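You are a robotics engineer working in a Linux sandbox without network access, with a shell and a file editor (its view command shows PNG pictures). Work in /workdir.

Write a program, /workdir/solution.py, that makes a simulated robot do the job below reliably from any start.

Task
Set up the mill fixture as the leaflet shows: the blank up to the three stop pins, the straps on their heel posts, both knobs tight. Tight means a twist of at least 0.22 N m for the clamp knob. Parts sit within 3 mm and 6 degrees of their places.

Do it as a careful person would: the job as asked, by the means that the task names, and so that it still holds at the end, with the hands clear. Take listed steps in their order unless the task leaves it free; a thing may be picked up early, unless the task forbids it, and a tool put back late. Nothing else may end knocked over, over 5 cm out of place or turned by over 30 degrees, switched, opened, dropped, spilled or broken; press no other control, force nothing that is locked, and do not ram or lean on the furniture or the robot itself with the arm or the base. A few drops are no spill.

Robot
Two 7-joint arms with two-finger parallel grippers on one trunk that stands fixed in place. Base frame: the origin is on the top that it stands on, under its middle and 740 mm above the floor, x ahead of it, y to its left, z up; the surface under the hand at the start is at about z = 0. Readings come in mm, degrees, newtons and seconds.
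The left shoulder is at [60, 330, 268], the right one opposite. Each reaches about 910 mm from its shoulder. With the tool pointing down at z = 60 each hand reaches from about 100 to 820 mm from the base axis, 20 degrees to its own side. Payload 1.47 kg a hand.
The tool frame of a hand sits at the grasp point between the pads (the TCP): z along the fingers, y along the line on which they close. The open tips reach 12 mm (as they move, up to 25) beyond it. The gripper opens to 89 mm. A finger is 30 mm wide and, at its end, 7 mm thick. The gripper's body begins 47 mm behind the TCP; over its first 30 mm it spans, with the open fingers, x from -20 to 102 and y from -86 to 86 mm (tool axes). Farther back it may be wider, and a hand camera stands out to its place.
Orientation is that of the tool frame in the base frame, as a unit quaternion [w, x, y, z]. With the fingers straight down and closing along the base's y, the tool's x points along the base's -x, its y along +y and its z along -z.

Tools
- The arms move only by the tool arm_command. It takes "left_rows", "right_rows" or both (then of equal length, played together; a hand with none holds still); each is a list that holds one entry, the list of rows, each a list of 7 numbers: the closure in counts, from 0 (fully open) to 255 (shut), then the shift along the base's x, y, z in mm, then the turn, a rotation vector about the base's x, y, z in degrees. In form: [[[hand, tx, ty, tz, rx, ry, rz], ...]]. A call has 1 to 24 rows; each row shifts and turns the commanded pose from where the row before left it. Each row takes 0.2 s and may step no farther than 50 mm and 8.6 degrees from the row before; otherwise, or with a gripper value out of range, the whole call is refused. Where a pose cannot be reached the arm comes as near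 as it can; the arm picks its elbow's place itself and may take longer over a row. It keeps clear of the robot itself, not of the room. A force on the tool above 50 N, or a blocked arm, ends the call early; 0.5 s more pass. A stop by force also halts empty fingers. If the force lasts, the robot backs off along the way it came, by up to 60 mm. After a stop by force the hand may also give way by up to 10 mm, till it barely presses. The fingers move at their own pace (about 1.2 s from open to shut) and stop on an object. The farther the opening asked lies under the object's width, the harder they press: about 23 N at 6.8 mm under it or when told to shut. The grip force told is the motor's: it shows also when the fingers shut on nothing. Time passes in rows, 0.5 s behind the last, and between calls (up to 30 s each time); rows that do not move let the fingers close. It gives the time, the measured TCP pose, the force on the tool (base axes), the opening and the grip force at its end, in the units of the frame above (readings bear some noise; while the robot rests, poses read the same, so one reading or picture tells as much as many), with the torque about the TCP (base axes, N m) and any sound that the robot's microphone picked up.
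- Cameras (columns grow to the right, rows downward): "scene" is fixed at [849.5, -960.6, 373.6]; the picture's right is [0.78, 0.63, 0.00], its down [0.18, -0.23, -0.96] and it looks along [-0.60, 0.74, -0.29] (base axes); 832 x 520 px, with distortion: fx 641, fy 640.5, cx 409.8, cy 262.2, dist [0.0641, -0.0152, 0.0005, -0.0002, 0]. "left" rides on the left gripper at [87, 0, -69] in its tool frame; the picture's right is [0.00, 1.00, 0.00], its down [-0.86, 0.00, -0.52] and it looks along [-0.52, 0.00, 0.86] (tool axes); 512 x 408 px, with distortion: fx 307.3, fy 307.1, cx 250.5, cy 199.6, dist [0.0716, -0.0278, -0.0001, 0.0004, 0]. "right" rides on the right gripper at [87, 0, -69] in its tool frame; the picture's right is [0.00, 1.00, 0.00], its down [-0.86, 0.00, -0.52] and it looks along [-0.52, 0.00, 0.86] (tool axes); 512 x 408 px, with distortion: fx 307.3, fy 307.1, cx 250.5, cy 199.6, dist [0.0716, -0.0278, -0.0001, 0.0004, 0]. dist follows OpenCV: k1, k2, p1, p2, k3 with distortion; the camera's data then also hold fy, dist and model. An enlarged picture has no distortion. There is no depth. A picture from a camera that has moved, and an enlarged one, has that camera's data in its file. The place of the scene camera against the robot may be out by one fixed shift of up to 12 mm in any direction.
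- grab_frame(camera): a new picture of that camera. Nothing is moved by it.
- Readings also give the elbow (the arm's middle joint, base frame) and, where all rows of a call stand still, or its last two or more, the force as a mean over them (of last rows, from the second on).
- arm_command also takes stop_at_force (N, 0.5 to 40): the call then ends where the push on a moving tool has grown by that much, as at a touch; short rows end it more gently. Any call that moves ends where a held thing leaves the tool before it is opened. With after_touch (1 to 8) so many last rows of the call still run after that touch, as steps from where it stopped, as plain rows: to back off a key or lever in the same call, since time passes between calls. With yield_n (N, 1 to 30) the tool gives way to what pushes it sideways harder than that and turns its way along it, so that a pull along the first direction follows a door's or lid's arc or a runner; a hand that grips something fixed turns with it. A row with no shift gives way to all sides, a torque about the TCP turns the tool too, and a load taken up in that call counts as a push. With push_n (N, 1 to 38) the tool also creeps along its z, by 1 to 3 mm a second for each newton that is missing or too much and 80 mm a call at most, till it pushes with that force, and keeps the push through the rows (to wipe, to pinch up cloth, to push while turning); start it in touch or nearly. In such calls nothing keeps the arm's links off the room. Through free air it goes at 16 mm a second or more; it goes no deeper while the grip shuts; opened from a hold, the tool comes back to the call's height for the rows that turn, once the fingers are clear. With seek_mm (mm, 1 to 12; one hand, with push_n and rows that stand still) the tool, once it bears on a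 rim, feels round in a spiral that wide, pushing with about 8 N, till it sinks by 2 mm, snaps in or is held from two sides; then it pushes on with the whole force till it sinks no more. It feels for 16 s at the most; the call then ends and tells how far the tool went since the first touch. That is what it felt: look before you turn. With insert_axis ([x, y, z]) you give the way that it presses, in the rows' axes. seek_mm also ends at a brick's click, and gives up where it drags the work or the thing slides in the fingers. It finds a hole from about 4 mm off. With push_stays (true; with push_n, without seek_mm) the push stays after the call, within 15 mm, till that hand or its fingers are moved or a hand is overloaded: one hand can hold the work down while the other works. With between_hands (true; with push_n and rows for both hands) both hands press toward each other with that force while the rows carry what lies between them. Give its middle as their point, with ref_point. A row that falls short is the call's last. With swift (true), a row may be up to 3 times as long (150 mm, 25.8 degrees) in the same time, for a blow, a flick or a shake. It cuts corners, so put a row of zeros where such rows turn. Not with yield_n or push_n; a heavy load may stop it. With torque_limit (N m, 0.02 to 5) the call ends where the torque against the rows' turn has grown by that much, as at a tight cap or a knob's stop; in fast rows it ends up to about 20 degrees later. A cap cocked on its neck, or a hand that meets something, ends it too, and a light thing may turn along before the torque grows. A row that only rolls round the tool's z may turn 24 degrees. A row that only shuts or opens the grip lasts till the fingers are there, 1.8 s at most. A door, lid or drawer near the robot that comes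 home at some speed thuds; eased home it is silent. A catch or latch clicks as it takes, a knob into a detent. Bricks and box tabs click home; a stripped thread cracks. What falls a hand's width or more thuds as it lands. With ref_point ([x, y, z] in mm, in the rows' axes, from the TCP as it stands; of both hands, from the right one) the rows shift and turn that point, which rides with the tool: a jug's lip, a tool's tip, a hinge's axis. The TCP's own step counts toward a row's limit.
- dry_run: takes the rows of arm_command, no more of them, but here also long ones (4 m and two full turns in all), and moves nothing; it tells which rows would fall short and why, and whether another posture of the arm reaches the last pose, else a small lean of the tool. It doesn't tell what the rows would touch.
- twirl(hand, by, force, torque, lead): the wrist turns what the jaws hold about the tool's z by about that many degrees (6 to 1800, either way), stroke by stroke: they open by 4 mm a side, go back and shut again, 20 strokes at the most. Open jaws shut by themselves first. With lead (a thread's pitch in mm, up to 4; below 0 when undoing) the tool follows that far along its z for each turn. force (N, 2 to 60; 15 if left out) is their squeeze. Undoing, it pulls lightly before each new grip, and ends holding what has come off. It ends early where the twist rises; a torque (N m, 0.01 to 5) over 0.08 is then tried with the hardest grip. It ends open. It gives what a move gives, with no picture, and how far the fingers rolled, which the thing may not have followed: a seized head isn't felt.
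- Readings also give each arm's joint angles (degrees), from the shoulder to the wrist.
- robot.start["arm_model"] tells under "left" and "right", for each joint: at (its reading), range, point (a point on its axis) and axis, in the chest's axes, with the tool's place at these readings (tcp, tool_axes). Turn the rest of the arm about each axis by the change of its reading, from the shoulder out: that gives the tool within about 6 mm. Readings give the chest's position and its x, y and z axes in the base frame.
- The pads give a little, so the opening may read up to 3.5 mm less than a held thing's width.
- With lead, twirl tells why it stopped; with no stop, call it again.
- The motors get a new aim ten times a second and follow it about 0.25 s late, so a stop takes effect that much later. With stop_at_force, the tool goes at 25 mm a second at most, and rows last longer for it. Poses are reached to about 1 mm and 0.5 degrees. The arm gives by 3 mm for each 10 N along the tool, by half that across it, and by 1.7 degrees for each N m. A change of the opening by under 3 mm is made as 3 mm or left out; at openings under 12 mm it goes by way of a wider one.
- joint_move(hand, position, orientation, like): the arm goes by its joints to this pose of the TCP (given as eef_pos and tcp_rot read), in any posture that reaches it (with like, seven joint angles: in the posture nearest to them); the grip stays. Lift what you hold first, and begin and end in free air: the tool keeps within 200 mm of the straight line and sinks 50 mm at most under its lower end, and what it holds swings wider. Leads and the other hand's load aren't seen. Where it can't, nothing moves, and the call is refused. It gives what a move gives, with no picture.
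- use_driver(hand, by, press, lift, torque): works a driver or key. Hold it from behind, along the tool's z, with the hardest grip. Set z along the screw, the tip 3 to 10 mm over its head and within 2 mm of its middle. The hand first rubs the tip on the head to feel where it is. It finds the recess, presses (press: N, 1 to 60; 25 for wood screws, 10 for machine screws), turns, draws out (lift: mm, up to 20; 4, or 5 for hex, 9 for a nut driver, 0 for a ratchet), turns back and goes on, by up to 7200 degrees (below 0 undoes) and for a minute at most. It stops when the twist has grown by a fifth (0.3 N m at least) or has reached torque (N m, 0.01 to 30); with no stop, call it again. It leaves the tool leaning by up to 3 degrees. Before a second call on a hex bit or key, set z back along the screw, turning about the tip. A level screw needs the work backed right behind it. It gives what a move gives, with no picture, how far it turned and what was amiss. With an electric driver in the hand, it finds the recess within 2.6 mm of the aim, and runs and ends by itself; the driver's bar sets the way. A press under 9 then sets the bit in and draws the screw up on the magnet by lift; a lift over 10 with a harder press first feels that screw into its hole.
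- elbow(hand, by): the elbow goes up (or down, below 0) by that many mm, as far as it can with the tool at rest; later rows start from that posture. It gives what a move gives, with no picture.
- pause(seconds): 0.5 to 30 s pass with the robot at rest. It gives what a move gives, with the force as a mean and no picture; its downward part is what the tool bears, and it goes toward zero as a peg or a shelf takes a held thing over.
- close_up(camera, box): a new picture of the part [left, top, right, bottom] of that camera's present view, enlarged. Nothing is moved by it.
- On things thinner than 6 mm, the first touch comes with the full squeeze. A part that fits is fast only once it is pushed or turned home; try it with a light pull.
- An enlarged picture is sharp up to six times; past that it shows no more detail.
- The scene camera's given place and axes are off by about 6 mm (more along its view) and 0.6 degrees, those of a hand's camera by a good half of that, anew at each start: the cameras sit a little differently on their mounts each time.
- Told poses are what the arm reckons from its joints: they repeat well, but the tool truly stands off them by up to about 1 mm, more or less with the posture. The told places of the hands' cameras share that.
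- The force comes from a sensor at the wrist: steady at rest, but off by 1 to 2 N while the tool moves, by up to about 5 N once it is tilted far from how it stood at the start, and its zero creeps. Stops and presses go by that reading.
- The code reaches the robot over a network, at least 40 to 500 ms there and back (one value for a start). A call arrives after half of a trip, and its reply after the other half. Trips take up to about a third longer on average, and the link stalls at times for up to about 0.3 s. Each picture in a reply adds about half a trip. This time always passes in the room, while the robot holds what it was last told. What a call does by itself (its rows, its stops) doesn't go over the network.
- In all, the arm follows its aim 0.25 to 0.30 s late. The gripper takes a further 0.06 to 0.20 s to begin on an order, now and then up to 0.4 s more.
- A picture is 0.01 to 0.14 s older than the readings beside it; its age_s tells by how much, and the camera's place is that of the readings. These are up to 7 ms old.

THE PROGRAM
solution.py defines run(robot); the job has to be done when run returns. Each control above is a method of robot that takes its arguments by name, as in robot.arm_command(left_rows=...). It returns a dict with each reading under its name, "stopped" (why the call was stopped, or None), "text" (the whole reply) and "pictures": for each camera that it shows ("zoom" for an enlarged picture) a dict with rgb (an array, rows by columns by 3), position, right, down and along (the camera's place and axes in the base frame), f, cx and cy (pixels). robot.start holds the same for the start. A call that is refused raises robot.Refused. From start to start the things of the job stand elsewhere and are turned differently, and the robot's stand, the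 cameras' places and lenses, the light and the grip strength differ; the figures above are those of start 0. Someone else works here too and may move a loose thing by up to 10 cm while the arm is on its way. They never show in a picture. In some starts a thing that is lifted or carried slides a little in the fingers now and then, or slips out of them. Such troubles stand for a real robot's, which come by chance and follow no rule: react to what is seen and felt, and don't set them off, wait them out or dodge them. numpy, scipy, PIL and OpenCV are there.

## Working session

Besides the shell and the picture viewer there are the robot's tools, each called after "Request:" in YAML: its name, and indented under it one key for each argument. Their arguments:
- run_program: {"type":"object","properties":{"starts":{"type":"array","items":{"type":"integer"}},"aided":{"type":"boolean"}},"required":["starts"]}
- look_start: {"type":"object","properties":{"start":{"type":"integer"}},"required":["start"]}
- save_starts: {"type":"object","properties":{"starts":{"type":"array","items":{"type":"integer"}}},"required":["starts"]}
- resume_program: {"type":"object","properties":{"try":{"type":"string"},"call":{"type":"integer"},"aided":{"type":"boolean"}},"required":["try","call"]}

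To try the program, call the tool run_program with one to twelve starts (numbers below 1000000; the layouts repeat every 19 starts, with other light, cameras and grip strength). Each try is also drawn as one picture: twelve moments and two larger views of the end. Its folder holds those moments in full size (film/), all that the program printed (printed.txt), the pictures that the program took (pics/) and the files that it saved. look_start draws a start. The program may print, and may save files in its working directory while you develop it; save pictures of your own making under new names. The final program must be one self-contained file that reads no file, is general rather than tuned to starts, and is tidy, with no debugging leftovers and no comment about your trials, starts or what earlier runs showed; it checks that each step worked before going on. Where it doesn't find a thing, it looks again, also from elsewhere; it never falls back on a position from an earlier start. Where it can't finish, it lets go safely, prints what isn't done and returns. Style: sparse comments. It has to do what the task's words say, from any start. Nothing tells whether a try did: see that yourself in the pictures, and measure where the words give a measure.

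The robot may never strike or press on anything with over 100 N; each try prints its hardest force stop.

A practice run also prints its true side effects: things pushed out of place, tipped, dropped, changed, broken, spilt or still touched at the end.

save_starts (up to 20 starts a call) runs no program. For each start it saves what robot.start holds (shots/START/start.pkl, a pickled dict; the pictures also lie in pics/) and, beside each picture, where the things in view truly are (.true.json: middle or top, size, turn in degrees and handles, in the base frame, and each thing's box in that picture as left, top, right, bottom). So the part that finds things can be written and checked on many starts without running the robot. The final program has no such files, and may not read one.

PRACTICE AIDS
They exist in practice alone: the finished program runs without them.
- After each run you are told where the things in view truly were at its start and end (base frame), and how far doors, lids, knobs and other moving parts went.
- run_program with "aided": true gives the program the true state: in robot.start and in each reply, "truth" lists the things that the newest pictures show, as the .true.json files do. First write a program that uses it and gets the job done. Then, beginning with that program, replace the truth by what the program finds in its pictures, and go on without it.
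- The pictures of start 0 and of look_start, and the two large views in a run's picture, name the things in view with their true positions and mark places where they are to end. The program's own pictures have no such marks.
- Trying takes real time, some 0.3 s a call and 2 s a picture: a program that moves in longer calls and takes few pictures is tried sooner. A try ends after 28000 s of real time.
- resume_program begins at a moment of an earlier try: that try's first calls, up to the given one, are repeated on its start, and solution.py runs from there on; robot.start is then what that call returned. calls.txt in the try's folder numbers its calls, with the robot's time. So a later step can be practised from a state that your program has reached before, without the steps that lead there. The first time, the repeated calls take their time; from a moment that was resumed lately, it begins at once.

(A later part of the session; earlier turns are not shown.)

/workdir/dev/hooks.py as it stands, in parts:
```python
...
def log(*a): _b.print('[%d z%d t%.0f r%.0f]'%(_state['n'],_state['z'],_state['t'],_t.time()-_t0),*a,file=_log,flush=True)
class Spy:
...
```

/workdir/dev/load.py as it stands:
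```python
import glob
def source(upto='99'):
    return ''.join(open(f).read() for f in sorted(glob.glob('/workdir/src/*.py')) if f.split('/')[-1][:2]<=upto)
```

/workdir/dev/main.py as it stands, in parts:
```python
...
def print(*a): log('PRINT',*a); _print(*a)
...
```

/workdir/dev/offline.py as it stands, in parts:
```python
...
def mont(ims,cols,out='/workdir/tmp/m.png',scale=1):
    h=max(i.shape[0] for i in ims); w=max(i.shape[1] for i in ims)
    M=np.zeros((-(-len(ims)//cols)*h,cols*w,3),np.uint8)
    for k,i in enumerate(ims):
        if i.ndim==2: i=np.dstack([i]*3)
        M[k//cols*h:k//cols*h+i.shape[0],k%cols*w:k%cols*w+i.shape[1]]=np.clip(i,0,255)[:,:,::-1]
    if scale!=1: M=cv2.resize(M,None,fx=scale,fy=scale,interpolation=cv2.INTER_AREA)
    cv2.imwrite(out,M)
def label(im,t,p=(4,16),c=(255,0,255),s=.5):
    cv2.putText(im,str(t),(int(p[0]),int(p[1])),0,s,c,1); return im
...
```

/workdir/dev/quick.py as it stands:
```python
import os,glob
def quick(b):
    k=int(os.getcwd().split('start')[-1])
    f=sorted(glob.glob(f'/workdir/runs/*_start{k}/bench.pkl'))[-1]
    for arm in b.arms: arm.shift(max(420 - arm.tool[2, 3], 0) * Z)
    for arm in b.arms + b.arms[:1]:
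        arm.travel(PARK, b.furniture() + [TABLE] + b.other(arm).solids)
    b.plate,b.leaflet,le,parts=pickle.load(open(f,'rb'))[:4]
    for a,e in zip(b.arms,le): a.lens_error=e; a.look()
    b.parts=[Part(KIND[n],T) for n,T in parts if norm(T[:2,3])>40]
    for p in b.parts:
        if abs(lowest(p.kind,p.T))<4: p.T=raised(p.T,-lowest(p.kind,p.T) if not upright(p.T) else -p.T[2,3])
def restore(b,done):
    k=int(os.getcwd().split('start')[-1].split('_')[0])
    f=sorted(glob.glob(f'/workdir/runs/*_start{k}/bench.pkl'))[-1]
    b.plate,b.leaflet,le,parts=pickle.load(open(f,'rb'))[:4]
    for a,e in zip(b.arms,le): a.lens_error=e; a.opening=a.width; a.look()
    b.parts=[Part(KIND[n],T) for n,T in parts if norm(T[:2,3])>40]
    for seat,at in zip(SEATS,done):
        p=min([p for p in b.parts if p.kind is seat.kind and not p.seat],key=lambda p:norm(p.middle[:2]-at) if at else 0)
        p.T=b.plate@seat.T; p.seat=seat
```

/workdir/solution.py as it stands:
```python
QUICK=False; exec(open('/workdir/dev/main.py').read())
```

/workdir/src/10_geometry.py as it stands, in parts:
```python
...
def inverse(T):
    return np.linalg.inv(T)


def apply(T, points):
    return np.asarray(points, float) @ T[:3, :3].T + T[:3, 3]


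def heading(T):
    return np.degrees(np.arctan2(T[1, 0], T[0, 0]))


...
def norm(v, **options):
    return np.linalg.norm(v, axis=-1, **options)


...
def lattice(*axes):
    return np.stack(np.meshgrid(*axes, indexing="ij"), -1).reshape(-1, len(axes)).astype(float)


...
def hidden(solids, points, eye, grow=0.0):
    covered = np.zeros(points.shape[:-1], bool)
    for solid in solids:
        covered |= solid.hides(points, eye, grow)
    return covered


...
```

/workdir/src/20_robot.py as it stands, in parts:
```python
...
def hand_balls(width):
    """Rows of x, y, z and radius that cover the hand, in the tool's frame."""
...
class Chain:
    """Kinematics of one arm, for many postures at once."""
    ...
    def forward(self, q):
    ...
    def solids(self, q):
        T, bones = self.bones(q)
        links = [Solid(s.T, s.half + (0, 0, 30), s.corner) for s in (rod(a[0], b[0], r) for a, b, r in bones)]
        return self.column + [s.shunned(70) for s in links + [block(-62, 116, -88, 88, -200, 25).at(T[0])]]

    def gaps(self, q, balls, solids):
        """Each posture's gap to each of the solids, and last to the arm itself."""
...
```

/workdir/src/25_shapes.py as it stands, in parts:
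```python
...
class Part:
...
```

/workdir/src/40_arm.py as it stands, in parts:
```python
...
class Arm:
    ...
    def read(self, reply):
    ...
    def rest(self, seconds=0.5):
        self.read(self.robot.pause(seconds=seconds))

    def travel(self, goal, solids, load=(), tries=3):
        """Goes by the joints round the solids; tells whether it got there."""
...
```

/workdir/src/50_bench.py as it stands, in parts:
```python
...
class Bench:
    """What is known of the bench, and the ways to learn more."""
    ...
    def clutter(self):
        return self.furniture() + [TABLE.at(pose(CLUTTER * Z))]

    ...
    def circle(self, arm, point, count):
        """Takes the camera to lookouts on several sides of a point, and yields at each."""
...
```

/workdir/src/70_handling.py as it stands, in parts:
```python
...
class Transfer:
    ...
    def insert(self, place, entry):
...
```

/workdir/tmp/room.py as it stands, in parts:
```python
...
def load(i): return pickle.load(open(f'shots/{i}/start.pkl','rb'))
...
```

```bash
cd /workdir; for k in 11 13 14 17; do echo "=== $k"; grep -n "PRINT\|REFUSED\|take \|set_down\|posture\|search\|reach" runs/019_start$k/log.txt | sed -E 's/z\(([^)]*)\)/(\1)/g; s/-?0\.00\b/0/g; s/it found no way there; nothing moved//; s/ +/ /g' | cut -c1-230 | awk 'NR<=26'; done
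```

```text
=== 11
32:[117 z59 t141 r184] search (rack, knob, strap, puck, blank, post, pin) -> None
49:[134 z62 t171 r209] take st0<398.1 345.1 40.5 y-0.0 (0 0 -1.00)> -> None
60:[155 z66 t212 r249] posture right [-114. -58. 14. 107. -8. 81. 49.] like [-71. -53. 4. 87. -4. 92. 25.] from [-118, -58, 14, 108, -9, 80, 51] other [29, -50, 0, 120, 0, 110, -1]
62:[155 z66 t212 r249] take st12<489.8 153.9 40.5 y135.0 (0 0 -1.00)> TROUBLE the arm found no way to the pin
63:[155 z66 t212 r249] PRINT stop pin 2: the arm found no way to the pin
68:[172 z69 t238 r270] take st13<489.8 153.9 40.5 y135.0 (0 0 -1.00)> -> None
78:[208 z76 t293 r317] take st0<414.0 131.4 43.2 y45.0 (0.18 0.18 -0.97)> -> None
88:[239 z83 t335 r354] take st1<338.8 295.4 26.9 y33.4 (0 0 -1.00)> -> None
102:[279 z91 t398 r405] take st0<366.5 29.0 42.0 y45.0 (0 0 -1.00)> -> None
117:[314 z98 t445 r448] take st0<484.5 394.0 42.0 y15.0 (0 0 -1.00)> -> None
128:[348 z105 t523 r671] take st1<121.6 97.4 31.8 y16.5 (-0.25 -0.07 -0.97)> -> None
132:[354 z106 t535 r682] set_down arr(5, 4, 4) -> None
133:[355 z106 t537 r814] PRINT the strap cannot be taken where it lies
134:[355 z106 t537 r814] PRINT Not done: strap 1, strap 2, knob 1, knob 2, height puck
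=== 13
22:[86 z45 t113 r142] search (rack, knob, strap, puck, blank, post, pin) -> None
39:[103 z48 t144 r169] take st0<149.1 97.1 40.5 y-75.0 (0 0 -1.00)> -> None
49:[133 z55 t185 r204] take st1<361.5 263.2 40.5 y-60.0 (0 0 -1.00)> -> None
60:[164 z62 t230 r240] take st0<165.9 460.2 44.0 y45.0 (-0.35 -0.35 -0.87)> -> None
70:[187 z68 t266 r269] take st3<347.7 88.7 26.4 y47.7 (0 0 -1.00)> TROUBLE the blank is no longer there
71:[187 z68 t266 r269] PRINT blank: the blank is no longer there
73:[195 z70 t277 r278] search (blank) [347.7 89.4 12.5] -> None
78:[212 z73 t304 r296] take st7<371.5 -3.1 26.4 y-130.5 (0 0 -1.00)> -> None
91:[255 z81 t381 r363] take st4<64.4 179.9 45.7 y150.0 (-0.43 0.25 -0.87)> -> None
92:[256 z81 t381 r364] REFUSED joint_move [238. 138. 150.] [ 59. -13. 0. 144. -15. 76. 157.] from [[66, -42, -3, 165, 14, 82, -151], [29, -50, 0, 120, 0, 110, -1]]
93:[257 z81 t381 r364] REFUSED joint_move [151. 163. 152.] [ 63. -28. -2. 155. -0. 79. 3.] from [[66, -42, -3, 165, 14, 82, -151], [29, -50, 0, 120, 0, 110, -1]]
94:[260 z81 t386 r368] REFUSED joint_move [238. 138. 150.] [ 59. -13. 0. 144. -15. 76. 157.] from [[61, -28, 0, 155, 0, 79, 2], [29, -50, 0, 120, 0, 110, -1]]
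105:[289 z88 t431 r404] take st0<194.4 377.6 44.3 y15.0 (-0.48 -0.13 -0.87)> -> None
119:[327 z95 t502 r472] take st1<315.1 -334.7 26.9 y-52.3 (0 0 -1.00)> -> None
126:[349 z99 t536 r512] REFUSED joint_move [ 177. -343. 127.] [77. 45. -2. 69. 18. 62. 98.] from [[36, -2, 2, 95, 9, 86, 49], [-59, -50, 0, 120, 0, 110, 0]]
127:[351 z99 t537 r513] REFUSED joint_move [ 177. -343. 127.] [77. 45. -2. 69. 18. 62. 98.] from [[55, 22, 2, 82, 13, 74, 74], [-59, -50, 0, 120, 0, 110, 0]]
128:[353 z99 t539 r514] REFUSED joint_move [ 177. -343. 127.] [77. 45. -2. 69. 18. 62. 98.] from [[65, 33, 1, 76, 14, 68, 86], [-59, -50, 0, 120, 0, 110, 0]]
129:[354 z99 t539 r515] text dry_run left hand would fall short: row 3, 4 (row 3: the arm would meet the other arm; short by 16.0 mm and 1.0 degrees; no clear posture reaches the last pose from here; it does with the tool turned b
130:[354 z99 t539 r515] take st75<176.8 -343.4 22.9 y29.7 (-0.22 -0.13 -0.97)> TROUBLE the arm found no way to the strap
131:[354 z99 t539 r515] PRINT strap 2: the arm found no way to the strap
132:[356 z99 t542 r517] REFUSED joint_move [ 177. -343. 127.] [77. 45. -2. 69. 18. 62. 98.] from [[65, 33, 2, 76, 14, 68, 86], [-59, -50, 0, 120, 0, 110, 0]]
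133:[358 z99 t543 r518] REFUSED joint_move [ 177. -343. 127.] [77. 45. -2. 69. 18. 62. 98.] from [[69, 40, 2, 72, 14, 65, 93], [-59, -50, 0, 120, 0, 110, 0]]
134:[360 z99 t544 r518] REFUSED joint_move [ 177. -343. 127.] [77. 45. -2. 69. 18. 62. 98.] from [[72, 43, 2, 71, 14, 63, 96], [-59, -50, 0, 120, 0, 110, 0]]
135:[361 z99 t544 r518] text dry_run left hand would fall short: row 1 (row 1: the arm would meet the other arm; short by 35.0 mm and 1.0 degrees; no clear posture reaches the last pose from here; it does with the tool turned by [
136:[361 z99 t544 r518] take st135<176.8 -343.4 22.9 y29.7 (-0.22 -0.13 -0.97)> TROUBLE the arm found no way to the strap
137:[361 z99 t544 r518] PRINT strap 2: the arm found no way to the strap
=== 14
35:[127 z64 t189 r220] search (rack, knob, strap, puck, blank, post, pin) -> None
48:[128 z64 t199 r231] take st0<293.9 31.0 40.5 y-45.0 (0 0 -1.00)> TROUBLE the arm found no way to the pin
49:[128 z64 t199 r231] PRINT stop pin 1: the arm found no way to the pin
54:[148 z67 t238 r263] take st1<119.6 -107.0 40.5 y-30.0 (0 0 -1.00)> -> None
64:[178 z74 t288 r300] take st0<293.9 31.0 40.0 y-45.0 (0 0 -1.00)> -> None
74:[208 z81 t338 r344] take st0<135.3 218.2 44.0 y-60.0 (-0.25 0.43 -0.87)> -> None
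85:[225 z85 t366 r375] take st34<-125.5 24.8 30.2 y179.2 (0.50 -0.01 -0.87)> TROUBLE the arm found no way to the blank
86:[225 z85 t366 r375] PRINT blank: the arm found no way to the blank
87:[235 z85 t388 r390] REFUSED joint_move [-126. 25. 134.] [130. 9. 0. 123. -24. 70. -37.] from [[0, -50, 0, 120, 0, 110, 0], [143, -28, 15, 103, -50, 75, -36]]
88:[237 z85 t390 r391] REFUSED joint_move [-126. 25. 134.] [130. 9. 0. 123. -24. 70. -37.] from [[0, -50, 0, 120, 0, 110, 0], [133, -10, 10, 113, -36, 72, -37]]
89:[239 z85 t392 r392] REFUSED joint_move [-126. 25. 134.] [130. 9. 0. 123. -24. 70. -37.] from [[0, -50, 0, 120, 0, 110, 0], [127, -1, 9, 118, -30, 71, -37]]
94:[245 z87 t400 r398] take st51<-125.5 24.8 30.2 y179.2 (0.50 -0.01 -0.87)> TROUBLE the blank is no longer there
95:[245 z87 t400 r398] PRINT blank: the blank is no longer there
116:[301 z115 t486 r485] search (blank) [-124.9 21.2 12.5] -> None
117:[301 z115 t486 r565] PRINT the blank cannot be taken where it lies
118:[301 z115 t486 r565] PRINT Not done: blank, heel post 1, heel post 2, strap 1, strap 2, knob 1, knob 2, height puck
=== 17
33:[104 z57 t168 r189] search (rack, knob, strap, puck, blank, post, pin) -> None
50:[120 z60 t204 r212] take st0<625.6 351.6 40.0 y-0.0 (0 0 -1.00)> -> None
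61:[152 z67 t260 r257] take st0<436.4 512.5 40.0 y30.0 (0 0 -1.00)> -> None
71:[183 z74 t314 r300] take st1<219.4 202.5 42.7 y-0.0 (-0.26 0 -0.97)> -> None
81:[213 z81 t371 r349] take st3<223.3 273.7 30.6 y-131.9 (-0.33 -0.37 -0.87)> -> None
94:[260 z89 t461 r419] take st0<378.1 240.0 42.0 y60.0 (0 0 -1.00)> -> None
105:[291 z96 t516 r466] take st0<633.6 297.7 42.0 y-0.0 (0 0 -1.00)> -> None
116:[313 z100 t562 r513] posture left [ 67. 4. 13. 130. -1. 47. 110.] like [ 81. 4. -1. 130. 0. 46. 110.] from [61, -13, 4, 149, 0, 45, -70] other [0, -50, 0, 120, 0, 110, 0]
121:[317 z102 t570 r519] take st2<137.7 -112.1 26.9 y29.9 (0 0 -1.00)> TROUBLE the strap is no longer there
122:[317 z102 t570 r519] PRINT strap 1: the strap is no longer there
124:[325 z104 t584 r532] search (strap) [ 136.9 -113. 5. ] -> None
129:[338 z107 t612 r553] take st0<228.0 -122.6 26.9 y38.6 (0 0 -1.00)> -> None
139:[370 z114 t694 r653] take st0<141.1 -196.6 31.9 y30.1 (-0.43 -0.25 -0.87)> -> None
142:[377 z115 t710 r667] set_down arr(5, 4, 4) -> None
143:[378 z115 t712 r702] PRINT the strap cannot be taken where it lies
144:[378 z115 t712 r702] PRINT Not done: strap 2, knob 1, knob 2, height puck
```

View /workdir/runs/019_start11/film.png

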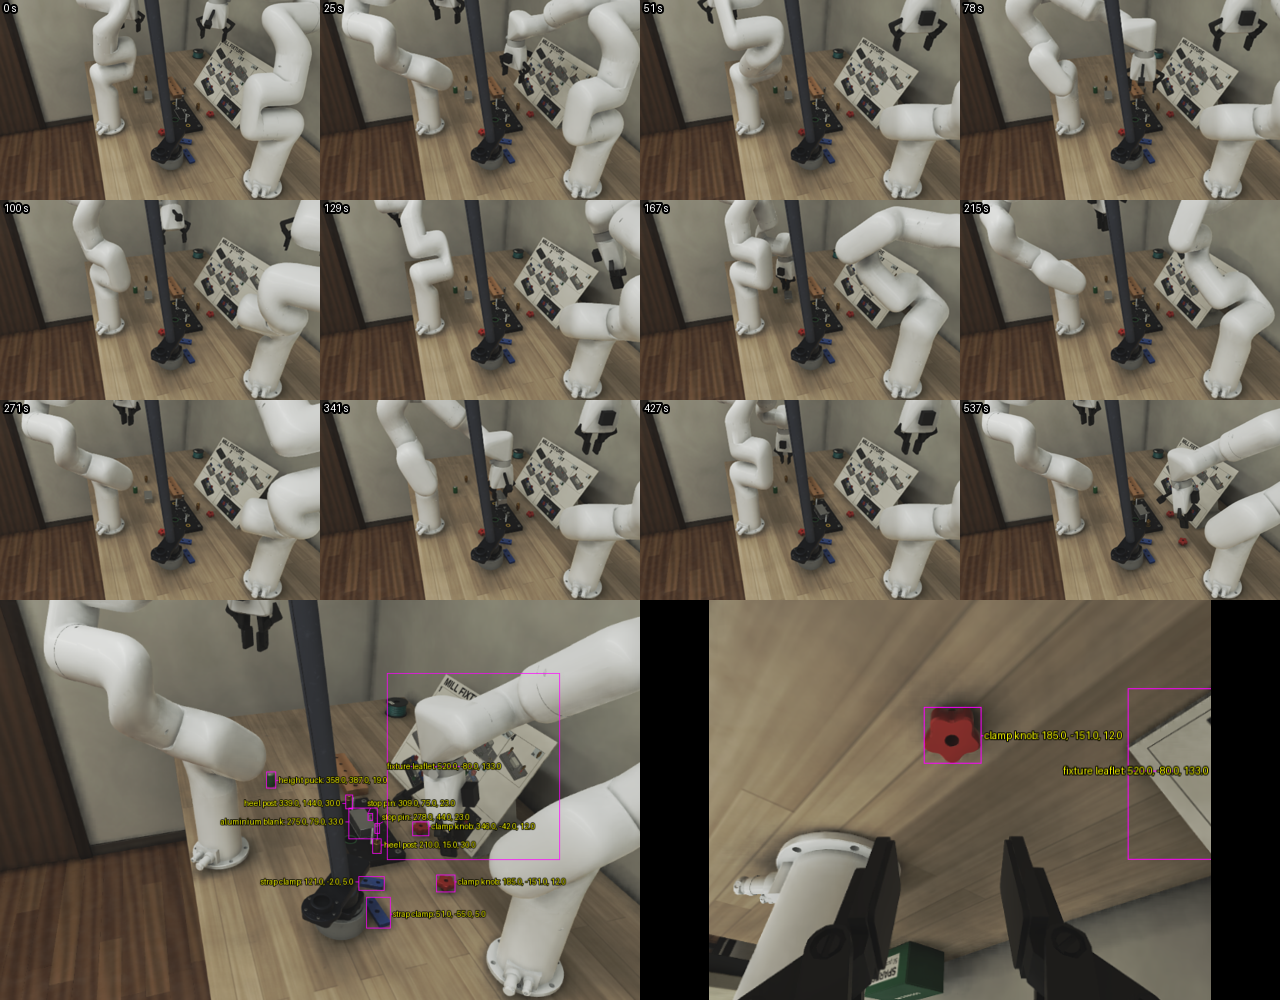

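```bash
cd /workdir; sed -n 55,66p runs/019_start11/log.txt | cut -c1-330; grep -h "stopped" runs/019_*/log.txt | grep -v "touch\|twist\|sank" | cut -c1-200; grep -h "posture \(left\|right\)" runs/019_*/log.txt | cut -c1-200 | sed -E 's/ +/ /g' | head -20; grep -h "pushed\|drawn\|offset blank" runs/019_*/log.txt | cut -c1-140 | head -40
```

```text
[146 z65 t194 r232]   text arm_command left_mean force: [-1.02, 0.87, 6.95] | left_gripper_width: 13.7 | right_mean force: [0.12, 0.22, 0.04] | right_gripper_width: 88.8 | the left tool went since the first touch: [-0.6, -0.5, -0.1] | stopped in row 4 (left hand): it sank and bears again, or is held from two sides; the commanded
[146 z65 t194 r232] feel -> None
[147 z65 t195 r233] press <307.3 112.5 6.9 y-135.0 z(0.00 0.00 1.00)> 20.00 12 -> 0.19
[149 z66 t196 r235] offset stop pin 1 <-0.2 0.3 0.1 y0.0 z(0.01 -0.00 1.00)> 0.7630695373433455
[150 z66 t198 r236] fill stop pin 1 -> None
[155 z66 t212 r249]   posture right [-114.  -58.   14.  107.   -8.   81.   49.] like [-71. -53.   4.  87.  -4.  92.  25.] from [-118, -58, 14, 108, -9, 80, 51] other [29, -50, 0, 120, 0, 110, -1]
[155 z66 t212 r249]   stopped joint_move stopped (right hand): the arm was blocked (hand on something outside)
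[155 z66 t212 r249] take st12<489.8 153.9 40.5 y135.0 z(0.00 -0.00 -1.00)> TROUBLE the arm found no way to the pin
[155 z66 t212 r249] PRINT stop pin 2: the arm found no way to the pin
[160 z67 t221 r258]    locate 0.6532906066082083
[160 z67 t221 r258] refit pin<490.1 153.4 0.0 y0.0 z(0.00 0.00 1.00)> moved 0.6 True
[162 z68 t226 r261]    locate 0.6757651666528317
[155 z66 t212 r249]   stopped joint_move stopped (right hand): the arm was blocked (hand on something outside)
[155 z66 t212 r249] posture right [-114. -58. 14. 107. -8. 81. 49.] like [-71. -53. 4. 87. -4. 92. 25.] from [-118, -58, 14, 108, -9, 80, 51] other [29, -50, 0, 120, 0, 110, -1]
[18 z3 t31 r21] posture right [ 39. 3. 13. 124. 33. 38. -72.] like [ 51. 3. 1. 124. 34. 39. -72.] from [56, 10, -1, 110, 0, 60, 135] other [0, -50, 0, 120, 0, 110, 0]
[193 z69 t278 r286] posture left [ 21. 4. -11. 128. 1. 48. 4.] like [ 9. 3. 1. 129. -0. 48. 5.] from [34, -12, 2, 148, 0, 45, 36] other [29, -50, 0, 120, 0, 110, -1]
[509 z133 t835 r825] posture right [ 24. -1. 46. 132. -7. 48. -15.] like [ 45. -1. 24. 132. -8. 48. -15.] from [16, 8, 52, 129, -8, 46, -129] other [0, -50, 0, 120, 0, 110, 0]
[240 z85 t377 r375] posture left [ 28. -1. 14. 132. -0. 49. -4.] like [ 42. -1. 0. 132. 0. 49. -3.] from [20, -6, -2, 143, 0, 43, -118] other [18, -57, -3, 149, 24, 81, -76]
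[313 z100 t562 r513] posture left [ 67. 4. 13. 130. -1. 47. 110.] like [ 81. 4. -1. 130. 0. 46. 110.] from [61, -13, 4, 149, 0, 45, -70] other [0, -50, 0, 120, 0, 110, 0]
[17 z3 t32 r25] posture right [ 39. 4. 13. 123. 33. 39. -71.] like [ 51. 3. 1. 123. 34. 39. -72.] from [56, 10, -1, 110, 0, 60, 135] other [0, -50, 0, 120, 0, 110, 0]
[174 z70 t244 r259] posture left [ -4. -3. 11. 134. 1. 49. 16.] like [ 9. -3. -1. 134. 0. 49. 16.] from [-19, 8, -2, 121, 0, 50, -6] other [29, -50, 0, 120, 0, 110, -1]
[262 z87 t372 r383] pushed <5.2 19.2 44.8 y-179.7 z(-0.00 -0.00 -1.00)> [-0.4 -5.8 -0.9]
[263 z87 t375 r387] drawn <-6.6 18.8 44.9 y-179.6 z(0.00 -0.00 -1.00)> [ 2.  -5.4  0.2]
[265 z88 t377 r389] offset blank <-0.0 0.4 0.0 y-0.2 z(0.00 0.00 1.00)> 0.7954058346469133
[244 z80 t356 r349] pushed <5.3 19.7 45.0 y-179.7 z(-0.00 -0.01 -1.00)> [ 0.4 -5.2 -0.1]
[245 z80 t359 r354] drawn <-6.8 19.6 44.2 y-179.7 z(0.00 -0.00 -1.00)> [ 2.1 -4.9  0.1]
[247 z81 t361 r356] offset blank <0.1 0.5 0.0 y-0.2 z(0.00 0.00 1.00)> 0.840014893902271
[383 z110 t566 r558] offset blank <-0.9 0.7 0.0 y-0.1 z(0.00 0.00 1.00)> 0.9506128020547483
[235 z77 t345 r331] pushed <5.2 19.2 44.2 y-179.6 z(0.01 -0.01 -1.00)> [-0.2 -5.2 -0.2]
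[236 z77 t349 r335] drawn <-5.3 19.4 43.5 y-179.9 z(0.01 -0.01 -1.00)> [ 2.3 -5.4  0.3]
[238 z78 t350 r337] offset blank <0.2 0.7 -0.0 y0.1 z(0.00 0.00 1.00)> 0.8253719174677844
[261 z95 t366 r378] pushed <5.5 19.6 44.1 y-179.9 z(-0.00 -0.00 -1.00)> [ 0.7 -5.4  0. ]
[262 z95 t370 r383] drawn <-7.0 20.0 43.6 y-179.9 z(0.00 -0.01 -1.00)> [ 2.6 -5.8  0.6]
[264 z96 t371 r385] offset blank <0.2 0.5 0.0 y-0.1 z(0.00 0.00 1.00)> 0.8197801929469675
[401 z125 t574 r585] offset blank <-0.3 0.4 0.0 y0.1 z(0.00 0.00 1.00)> 0.8529377857437896
[234 z84 t364 r363] pushed <5.3 19.9 43.8 y-0.2 z(-0.00 -0.01 -1.00)> [ 0.4 -5.4  1.4]
[235 z84 t368 r367] drawn <-6.1 19.8 43.4 y-0.2 z(0.00 -0.01 -1.00)> [ 1.8 -5.1  0. ]
[237 z85 t369 r369] offset blank <-1.1 0.5 0.0 y-0.0 z(0.00 0.00 1.00)> 0.8934412703908748
[371 z114 t574 r568] offset blank <-1.1 0.4 0.0 y-0.1 z(0.00 0.00 1.00)> 0.8186292142382964
[238 z85 t422 r388] pushed <5.2 20.0 45.3 y-179.7 z(-0.00 -0.00 -1.00)> [-0.2 -5.   0.3]
[239 z85 t426 r393] drawn <-7.1 19.7 44.6 y-179.7 z(0.00 -0.00 -1.00)> [ 3.1 -5.   0.7]
[241 z86 t428 r395] offset blank <0.2 0.4 0.0 y-0.2 z(0.00 0.00 1.00)> 0.8683778419880345
[227 z81 t325 r325] pushed <5.3 19.5 44.8 y-179.6 z(-0.00 -0.01 -1.00)> [ 0.4 -4.4  0. ]
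[228 z81 t329 r329] drawn <-7.5 19.4 44.7 y-179.5 z(-0.00 -0.01 -1.00)> [ 2.7 -4.7  0.9]
[230 z82 t330 r332] offset blank <0.0 0.5 0.0 y-0.1 z(0.00 0.00 1.00)> 0.9028142147505044
[363 z111 t525 r517] offset blank <-0.4 0.7 0.0 y-0.1 z(0.00 0.00 1.00)> 0.9310747757235547
```

```bash
cd /workdir; cat > dev/ovarm.py <<'E'
exec(open('/workdir/dev/offline.py').read())
def proj(p,P):
    K=np.array([[p['f'],0,p['cx']],[0,p.get('fy',p['f']),p['cy']],[0,0,1]])
    Yc=(np.array(P,float).reshape(-1,3)-p['position'])@np.array([p['right'],p['down'],p['along']]).T
    return cv2.projectPoints(Yc,np.zeros(3),np.zeros(3),K,np.array(p.get('dist',[0]*5),float))[0][:,0]
def silhouette(p,solids,im,c):
    h,w=im.shape[:2]; uv=lattice(np.arange(0,h,2),np.arange(0,w,2))[:,::-1]
    K=np.array([[p['f'],0,p['cx']],[0,p.get('fy',p['f']),p['cy']],[0,0,1]])
    n=cv2.undistortPoints(uv.reshape(-1,1,2).copy(),K,np.array(p.get('dist',[0]*5),float))[:,0]
    rays=np.c_[n,np.ones(len(n))]@np.array([p['right'],p['down'],p['along']]); eye=np.array(p['position'],float)
    m=hidden(solids,eye+rays*3000,eye).reshape(len(range(0,h,2)),-1).astype(np.uint8)
    for ct in cv2.findContours(m,cv2.RETR_LIST,cv2.CHAIN_APPROX_NONE)[0]: cv2.polylines(im,[ct*2],True,c,1)
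    return im
E
python3 - <<'E'
exec(open('/workdir/dev/ovarm.py').read())
ims=[]
for k in (0,6,11,14):
    s=pickle.load(open(f'/workdir/shots/{k}/start.pkl','rb')); p=s['pictures']['scene']; im=np.ascontiguousarray(p['rgb'])
    for side,c in (('left',(0,255,0)),('right',(255,0,255))):
        ch=Chain(s['arm_model'][side],np.array(s['chest position']))
        silhouette(p,ch.solids(np.array(s[side+'_joint angles']))[:-1],im,c)
    silhouette(p,TRUNK,im,(0,255,255))
    ims.append(im)
mont(ims,2)
E
```

```text
(no output)
```

View /workdir/tmp/m.png

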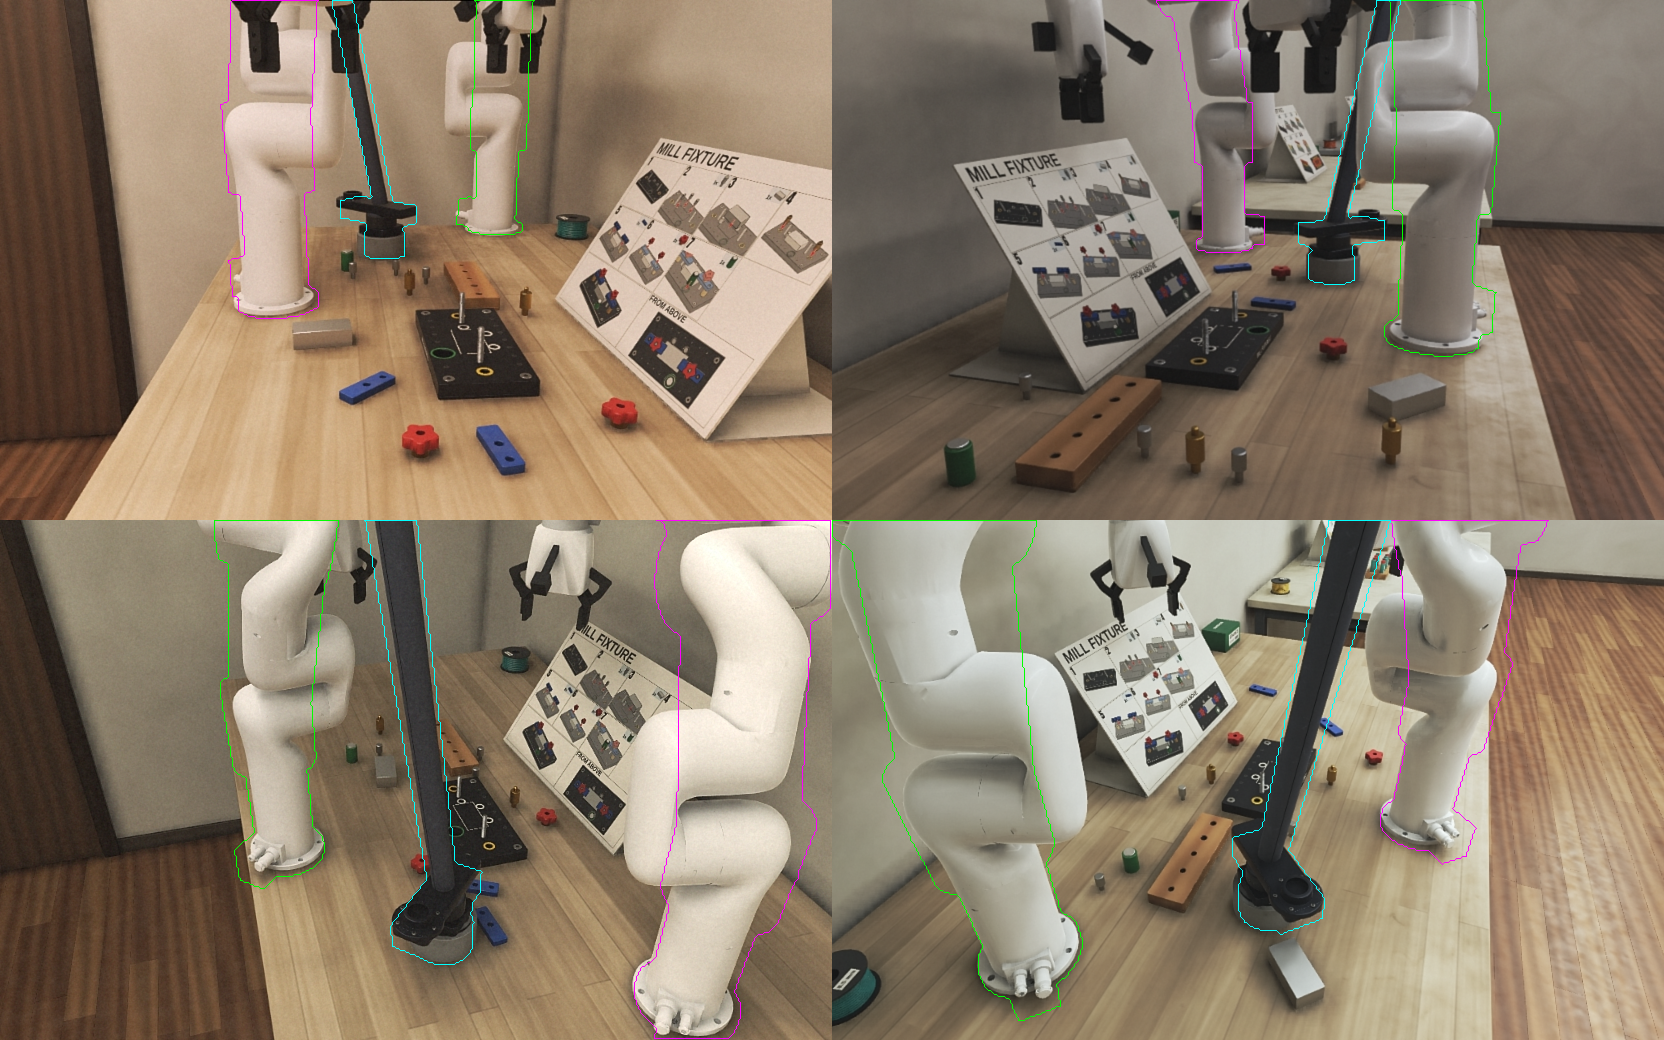

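```bash
cd /workdir; cat > dev/probe1.py <<'E'
import sys,pickle; sys.path.insert(0,'/workdir/dev')
import load; exec(load.source('80')); exec(open('/workdir/dev/hooks.py').read()); exec(open('/workdir/dev/quick.py').read())
def run(robot):
    robot=Spy(robot); b=Bench(robot); quick(b); L,R=b.arms; out=[]
    def snap(cam):
        r=robot.grab_frame(camera=cam); out.append((cam,r['pictures'][cam],L.joints.copy(),R.joints.copy()))
    def go(arm,q):
        ok=b.travel(arm,np.array(q,float)); arm.rest(); log(ok,arm.joints); return ok
    for q in ([45,-50,0,120,0,30,165],[80,-50,0,120,0,30,165],[0,-50,0,120,0,30,165],[-45,-50,0,120,0,30,165]):
        if go(L,q): snap('left')
    go(L,[80,-60,0,130,0,25,0])
    for q in ([20,-20,0,130,0,70,0],[-20,-40,0,150,0,70,90],[60,-30,0,130,60,70,0]):
        if go(R,q): snap('left'); snap('scene')
    go(R,PARK)
    for q in ([0,20,0,120,0,40,0],[-45,30,0,90,0,60,90],[-20,10,0,140,80,60,0]):
        if go(L,q): snap('scene')
    pickle.dump(out,open('snaps.pkl','wb'))
E
echo "exec(open('/workdir/dev/probe1.py').read())" > solution.py
```

```text
(no output)
```

Request:
run_program:
  starts: [11]
  aided: true

```text
start 11: the program ran to its end; ended at 68 s after 53 calls; force stops 1, the hardest at 74 N; side effects: none; picture: runs/020_start11/film.png
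truly, at the start (base frame, mm): stop pin middle [490.0, 154.0, 16.0], turned 159.0 degrees; stop pin middle [411.0, 130.0, 16.0], turned -68.0 degrees; stop pin middle [398.0, 345.0, 16.0], turned 45.0 degrees; heel post middle [484.0, 394.0, 23.0], turned 58.0 degrees; heel post middle [366.0, 29.0, 23.0], turned -109.0 degrees; aluminium blank middle [339.0, 295.0, 13.0], turned 33.0 degrees; strap clamp middle [121.0, -2.0, 5.0], turned -74.0 degrees; strap clamp middle [51.0, -55.0, 5.0], turned 50.0 degrees; height puck middle [358.0, 387.0, 19.0], turned -12.0 degrees; clamp knob middle [117.0, 97.0, 12.0], turned 125.0 degrees; clamp knob middle [346.0, -42.0, 12.0], turned -24.0 degrees; fixture leaflet middle [520.0, -80.0, 133.0], turned -131.0 degrees; pin rack middle [494.0, 228.0, 11.0], turned -135.0 degrees
truly, at the end (base frame, mm): stop pin middle [490.0, 154.0, 16.0], turned 159.0 degrees; stop pin middle [411.0, 130.0, 16.0], turned -68.0 degrees; stop pin middle [398.0, 345.0, 16.0], turned 45.0 degrees; heel post middle [484.0, 394.0, 23.0], turned 58.0 degrees; heel post middle [366.0, 29.0, 23.0], turned -109.0 degrees; aluminium blank middle [339.0, 295.0, 13.0], turned 33.0 degrees; strap clamp middle [121.0, -2.0, 5.0], turned -74.0 degrees; strap clamp middle [51.0, -55.0, 5.0], turned 50.0 degrees; height puck middle [358.0, 387.0, 19.0], turned -12.0 degrees; clamp knob middle [117.0, 97.0, 12.0], turned 125.0 degrees; clamp knob middle [346.0, -42.0, 12.0], turned -24.0 degrees; pin rack middle [494.0, 228.0, 11.0], turned -135.0 degrees; fixture leaflet middle [521.0, -81.0, 133.0], turned -131.0 degrees
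```

```bash
cd /workdir; cut -c1-250 runs/020_start11/log.txt | sed -E 's/ +/ /g'; python3 - <<'E'
exec(open('/workdir/dev/ovarm.py').read())
S=pickle.load(open('/workdir/runs/020_start11/snaps.pkl','rb')); print([s[0] for s in S])
mont([label(np.ascontiguousarray(s[1]['rgb']),i) for i,s in enumerate(S) if s[0]=='left'],3)
E
```

```text
[11 z2 t17 r14] True [ 45.3 -49.9 -0.1 119.9 -0.4 30.1 165.2]
[14 z2 t20 r16] True [ 76.7 -50. 1.6 119.9 4.6 30.3 161.7]
[18 z2 t24 r20] True [ -1.9 -50. 0.9 119.9 2.9 30.2 163. ]
[21 z2 t27 r23] True [-46.7 -49.9 0.8 119.8 2.3 30.1 163.6]
[26 z2 t34 r28] True [ 79.1 -60. 0.4 129.9 1.5 25.1 -0.8]
[28 z2 t36 r30] True [ 19.9 -19.8 0.1 129.9 0.2 70.2 0.1]
[32 z2 t40 r35] posture right [-17. -40. -0. 149. 0. 70. 86.] like [-20. -40. 0. 150. 0. 70. 90.] from [9, -37, 2, 138, 2, 72, 43] other [79, -60, 0, 130, 2, 25, -1]
[32 z2 t40 r35] stopped joint_move stopped (right hand): the force on the tool passed its limit at 74 N (the readings are from after the stop)
[33 z2 t41 r35] False [-17.3 -39.8 0. 149. 0.3 70.2 85.6]
[36 z2 t46 r39] True [ 60.6 -30. -0.4 129.9 59.5 69.8 0.2]
[41 z2 t50 r44] True [ 0. -50.2 0.1 120.2 0. 109.8 0. ]
[44 z2 t56 r49] True [ 0.5 20. -0.4 119.7 0.2 40.3 0. ]
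[48 z2 t63 r54] True [-44. 30.2 -1.2 89.5 0.7 60.5 89.4]
[52 z2 t68 r59] True [-20.8 10. 0.9 139.9 80. 59.7 0.2]
['left', 'left', 'left', 'left', 'left', 'scene', 'left', 'scene', 'scene', 'scene', 'scene']
```

View /workdir/tmp/m.png

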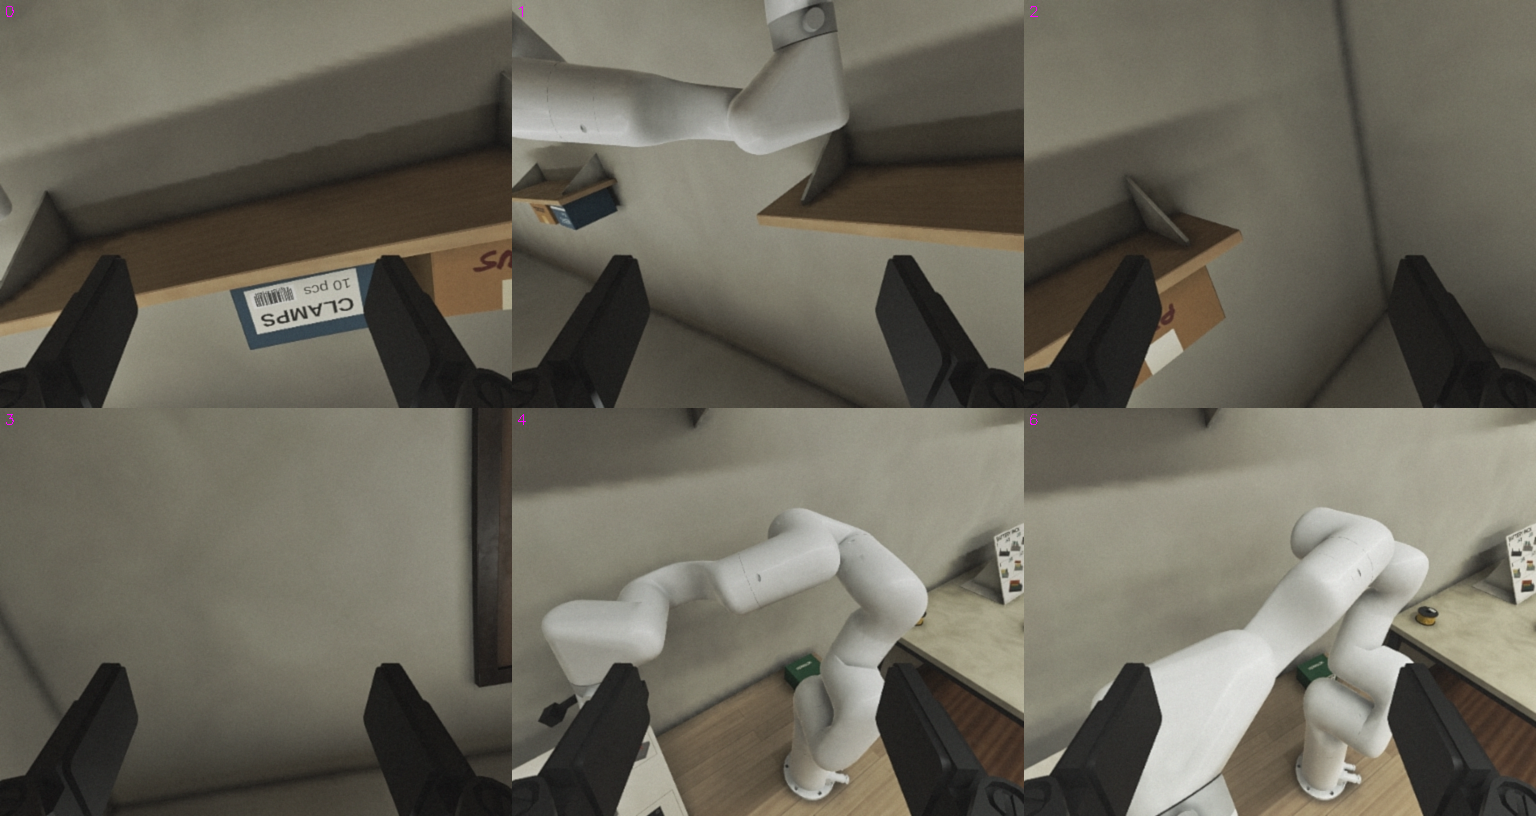

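```bash
cd /workdir; cat >> dev/offline.py <<'E'
class R_: pass
def mk(d):
    k=int(d.split('start')[1]); r=R_(); r.start=pickle.load(open(f'/workdir/shots/{k%19}/start.pkl','rb'))
    b=Bench(r); b.plate,b.leaflet,le,parts=pickle.load(open(d+'/bench.pkl','rb'))
    b.parts=[Part(KIND[n],T) for n,T in parts if norm(T[:2,3])>40]; return k,b
E
python3 - <<'E'
exec(open('/workdir/dev/ovarm.py').read())
k,b=mk('/workdir/runs/019_start11'); R=b.arms[1]; I=inverse(b.plate)
print('leaflet',(I@b.leaflet)[:3,3],heading(I@b.leaflet))
for q in ([-17,-40,0,149,0,70,86],[-20,-40,0,150,0,70,90],[-114,-58,14,107,-8,81,49],[-105,-57,12,103,-7,83,44]):
    q=np.array(q,float); T=R.chain.forward(q)[0][0]
    print(q,'tcp',apply(I,T[:3,3]),'z',I[:3,:3]@T[:3,2],'cam',apply(I@T,LENS[:3,3]),'gaps',R.chain.gaps(q,hand_balls(OPEN),b.clutter())[0].round())
    print('   joints',apply(I,R.chain.forward(q)[1][0][[3,5,6]]).round().tolist())
S=pickle.load(open('/workdir/runs/020_start11/snaps.pkl','rb'))
def ray(p,uv):
    K=np.array([[p['f'],0,p['cx']],[0,p.get('fy',p['f']),p['cy']],[0,0,1]])
    n=cv2.undistortPoints(np.array(uv,float).reshape(-1,1,2),K,np.array(p.get('dist',[0]*5),float))[:,0]
    return np.c_[n,np.ones(len(n))]@np.array([p['right'],p['down'],p['along']])@I[:3,:3].T, apply(I,p['position'])
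def onv(p,uv,v):
    d,c=ray(p,uv); return (c+d*((v-c[1])/d[:,1])[:,None]).round()
def tri(a,ua,b_,ub):
    (d,c),(e,f)=ray(a,[ua]),ray(b_,[ub]); t=np.linalg.lstsq(np.c_[d[0],-e[0]],f-c,rcond=None)[0]; return (c+t[0]*d[0]).round(),(f+t[1]*e[0]).round()
print('bracket foot',tri(S[0][1],(47,192),S[4][1],(697-512,427-408)), tri(S[0][1],(503,72),S[2][1],(1128-1024,177)))
print('wall line',onv(S[0][1],[(80,240),(490,150)],447))
for v in (200,230,250): print('front',onv(S[0][1],[(150,296),(500,228)],v))
print('bench/wall',[ (lambda d,c:(c+d*(-c[2]/d[:,2])[:,None]).round())(*ray(S[4][1],[(660-512,738-408),(780-512,675-408)]))])
E
```

```text
leaflet [-54.7 190.5  -0.1] 3.5910378446888975
[-17. -40.   0. 149.   0.  70.  86.] tcp [308.1 386.5 242.4] z [-0.  0. -1.] cam [382.3 431.5 311.7] gaps [ 305.  288.  276.  172.  122.  142.  -27. 1264.  417.  351.  495.  384.  126.   65.]
   joints [[510.0, 8.0, 526.0], [346.0, 316.0, 488.0], [309.0, 384.0, 392.0]]
[-20. -40.   0. 150.   0.  70.  90.] tcp [323.4 388.6 235. ] z [-0.  0. -1.] cam [402.1 425.3 304.2] gaps [ 305.  288.  276.  166.  129.  158.  -34. 1276.  423.  351.  495.  384.  126.   65.]
   joints [[503.0, 4.0, 526.0], [356.0, 320.0, 482.0], [323.0, 389.0, 385.0]]
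[-114.  -58.   14.  107.   -8.   81.   49.] tcp [618.9 288.8 647.6] z [ 0.8  0.1 -0.6] cam [616.9 249.4 751.4] gaps [ 305.  285.  265.  167.  266.  278.   71. 1171.  376.  343.  427.  354.  126.   67.]
   joints [[229.0, 71.0, 466.0], [387.0, 222.0, 741.0], [501.0, 270.0, 738.0]]
[-105.  -57.   12.  103.   -7.   83.   44.] tcp [590.4 301.8 666.9] z [ 0.8  0.3 -0.6] cam [595.4 264.6 771.4] gaps [ 304.  282.  262.  135.  278.  287.   65. 1184.  404.  345.  433.  358.  126.   67.]
   joints [[246.0, 39.0, 471.0], [373.0, 196.0, 758.0], [478.0, 261.0, 757.0]]
bracket foot (array([381., 468., 737.]), array([388., 464., 728.])) (array([-390.,  478.,  736.]), array([-390.,  478.,  740.]))
wall line [[ 351.  447.  834.]
 [-355.  447.  841.]]
front [[ 113.  200.  817.]
 [-211.  200.  816.]]
front [[ 132.  230.  837.]
 [-230.  230.  837.]]
front [[ 145.  250.  851.]
 [-243.  250.  850.]]
bench/wall [array([[169., 440.,   0.],
       [577., 429.,   0.]])]
```

```bash
cd /workdir; cat > tmp/fitarm.py <<'E'
exec(open('/workdir/dev/ovarm.py').read())
k,b=mk('/workdir/runs/019_start11')
S=pickle.load(open('/workdir/runs/020_start11/snaps.pkl','rb'))
def bones(ch,q):
    T,p,a=ch.forward(q); T,p,a=T[0],p[0],a[0]; s=ch.axes[0,2]
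    sh,el,wr=p[1],p[3],p[5]; up=-a[2]*np.sign(np.dot(-a[2],el-sh)); fw=a[4]*np.sign(np.dot(a[4],wr-el))
    l2,l4,l6=a[1]*s,a[3]*s,a[5]*s; z=T[:3,2]; neck=T[:3,3]-247*z
    exec(open('/workdir/tmp/bones.py').read(),globals(),d:=dict(locals()))
    return d['B']
ims=[]
for i in (4,6,5,8,9,10):
    cam,p,ql,qr=S[i]; sc=1.6 if cam=='left' else 1
    p=dict(p); im=cv2.resize(p['rgb'],None,fx=sc,fy=sc,interpolation=cv2.INTER_CUBIC)
    for key in ('f','fy','cx','cy'): p[key]=p[key]*sc
    for arm,q in list(zip(b.arms,(ql,qr)))[cam=='left':]:
        for (A,B_,r),c in zip(bones(arm.chain,q),[(255,0,0),(0,160,0),(0,0,255),(255,0,255),(0,200,200),(255,128,0)]*3):
            u,v=proj(p,[A,B_]); ra,rb=[r*p['f']/np.dot(x-p['position'],p['along']) for x in (A,B_)]
            if min(ra,rb)<0: continue
            pts=np.vstack([u+ra*circle(1)[0][:,:2],v+rb*circle(1)[0][:,:2]]).astype(np.int32)
            cv2.polylines(im,[cv2.convexHull(pts)],True,c,1)
    ims.append(im[:560])
mont(ims,2)
E
cat > tmp/bones.py <<'E'
B=[(sh,sh+75*l2,50),(sh+75*l2,sh+75*l2+115*up,50),(sh+115*up,sh+215*up,50),(el+0*l4,el-65*l4,48),
   (wr-270*fw,wr-150*fw,48),(wr-150*fw,wr+50*l6,42),(wr+0*l6,neck,46),(neck,neck+90*z,44)]
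E
python3 tmp/fitarm.py
```

```text
(no output)
```

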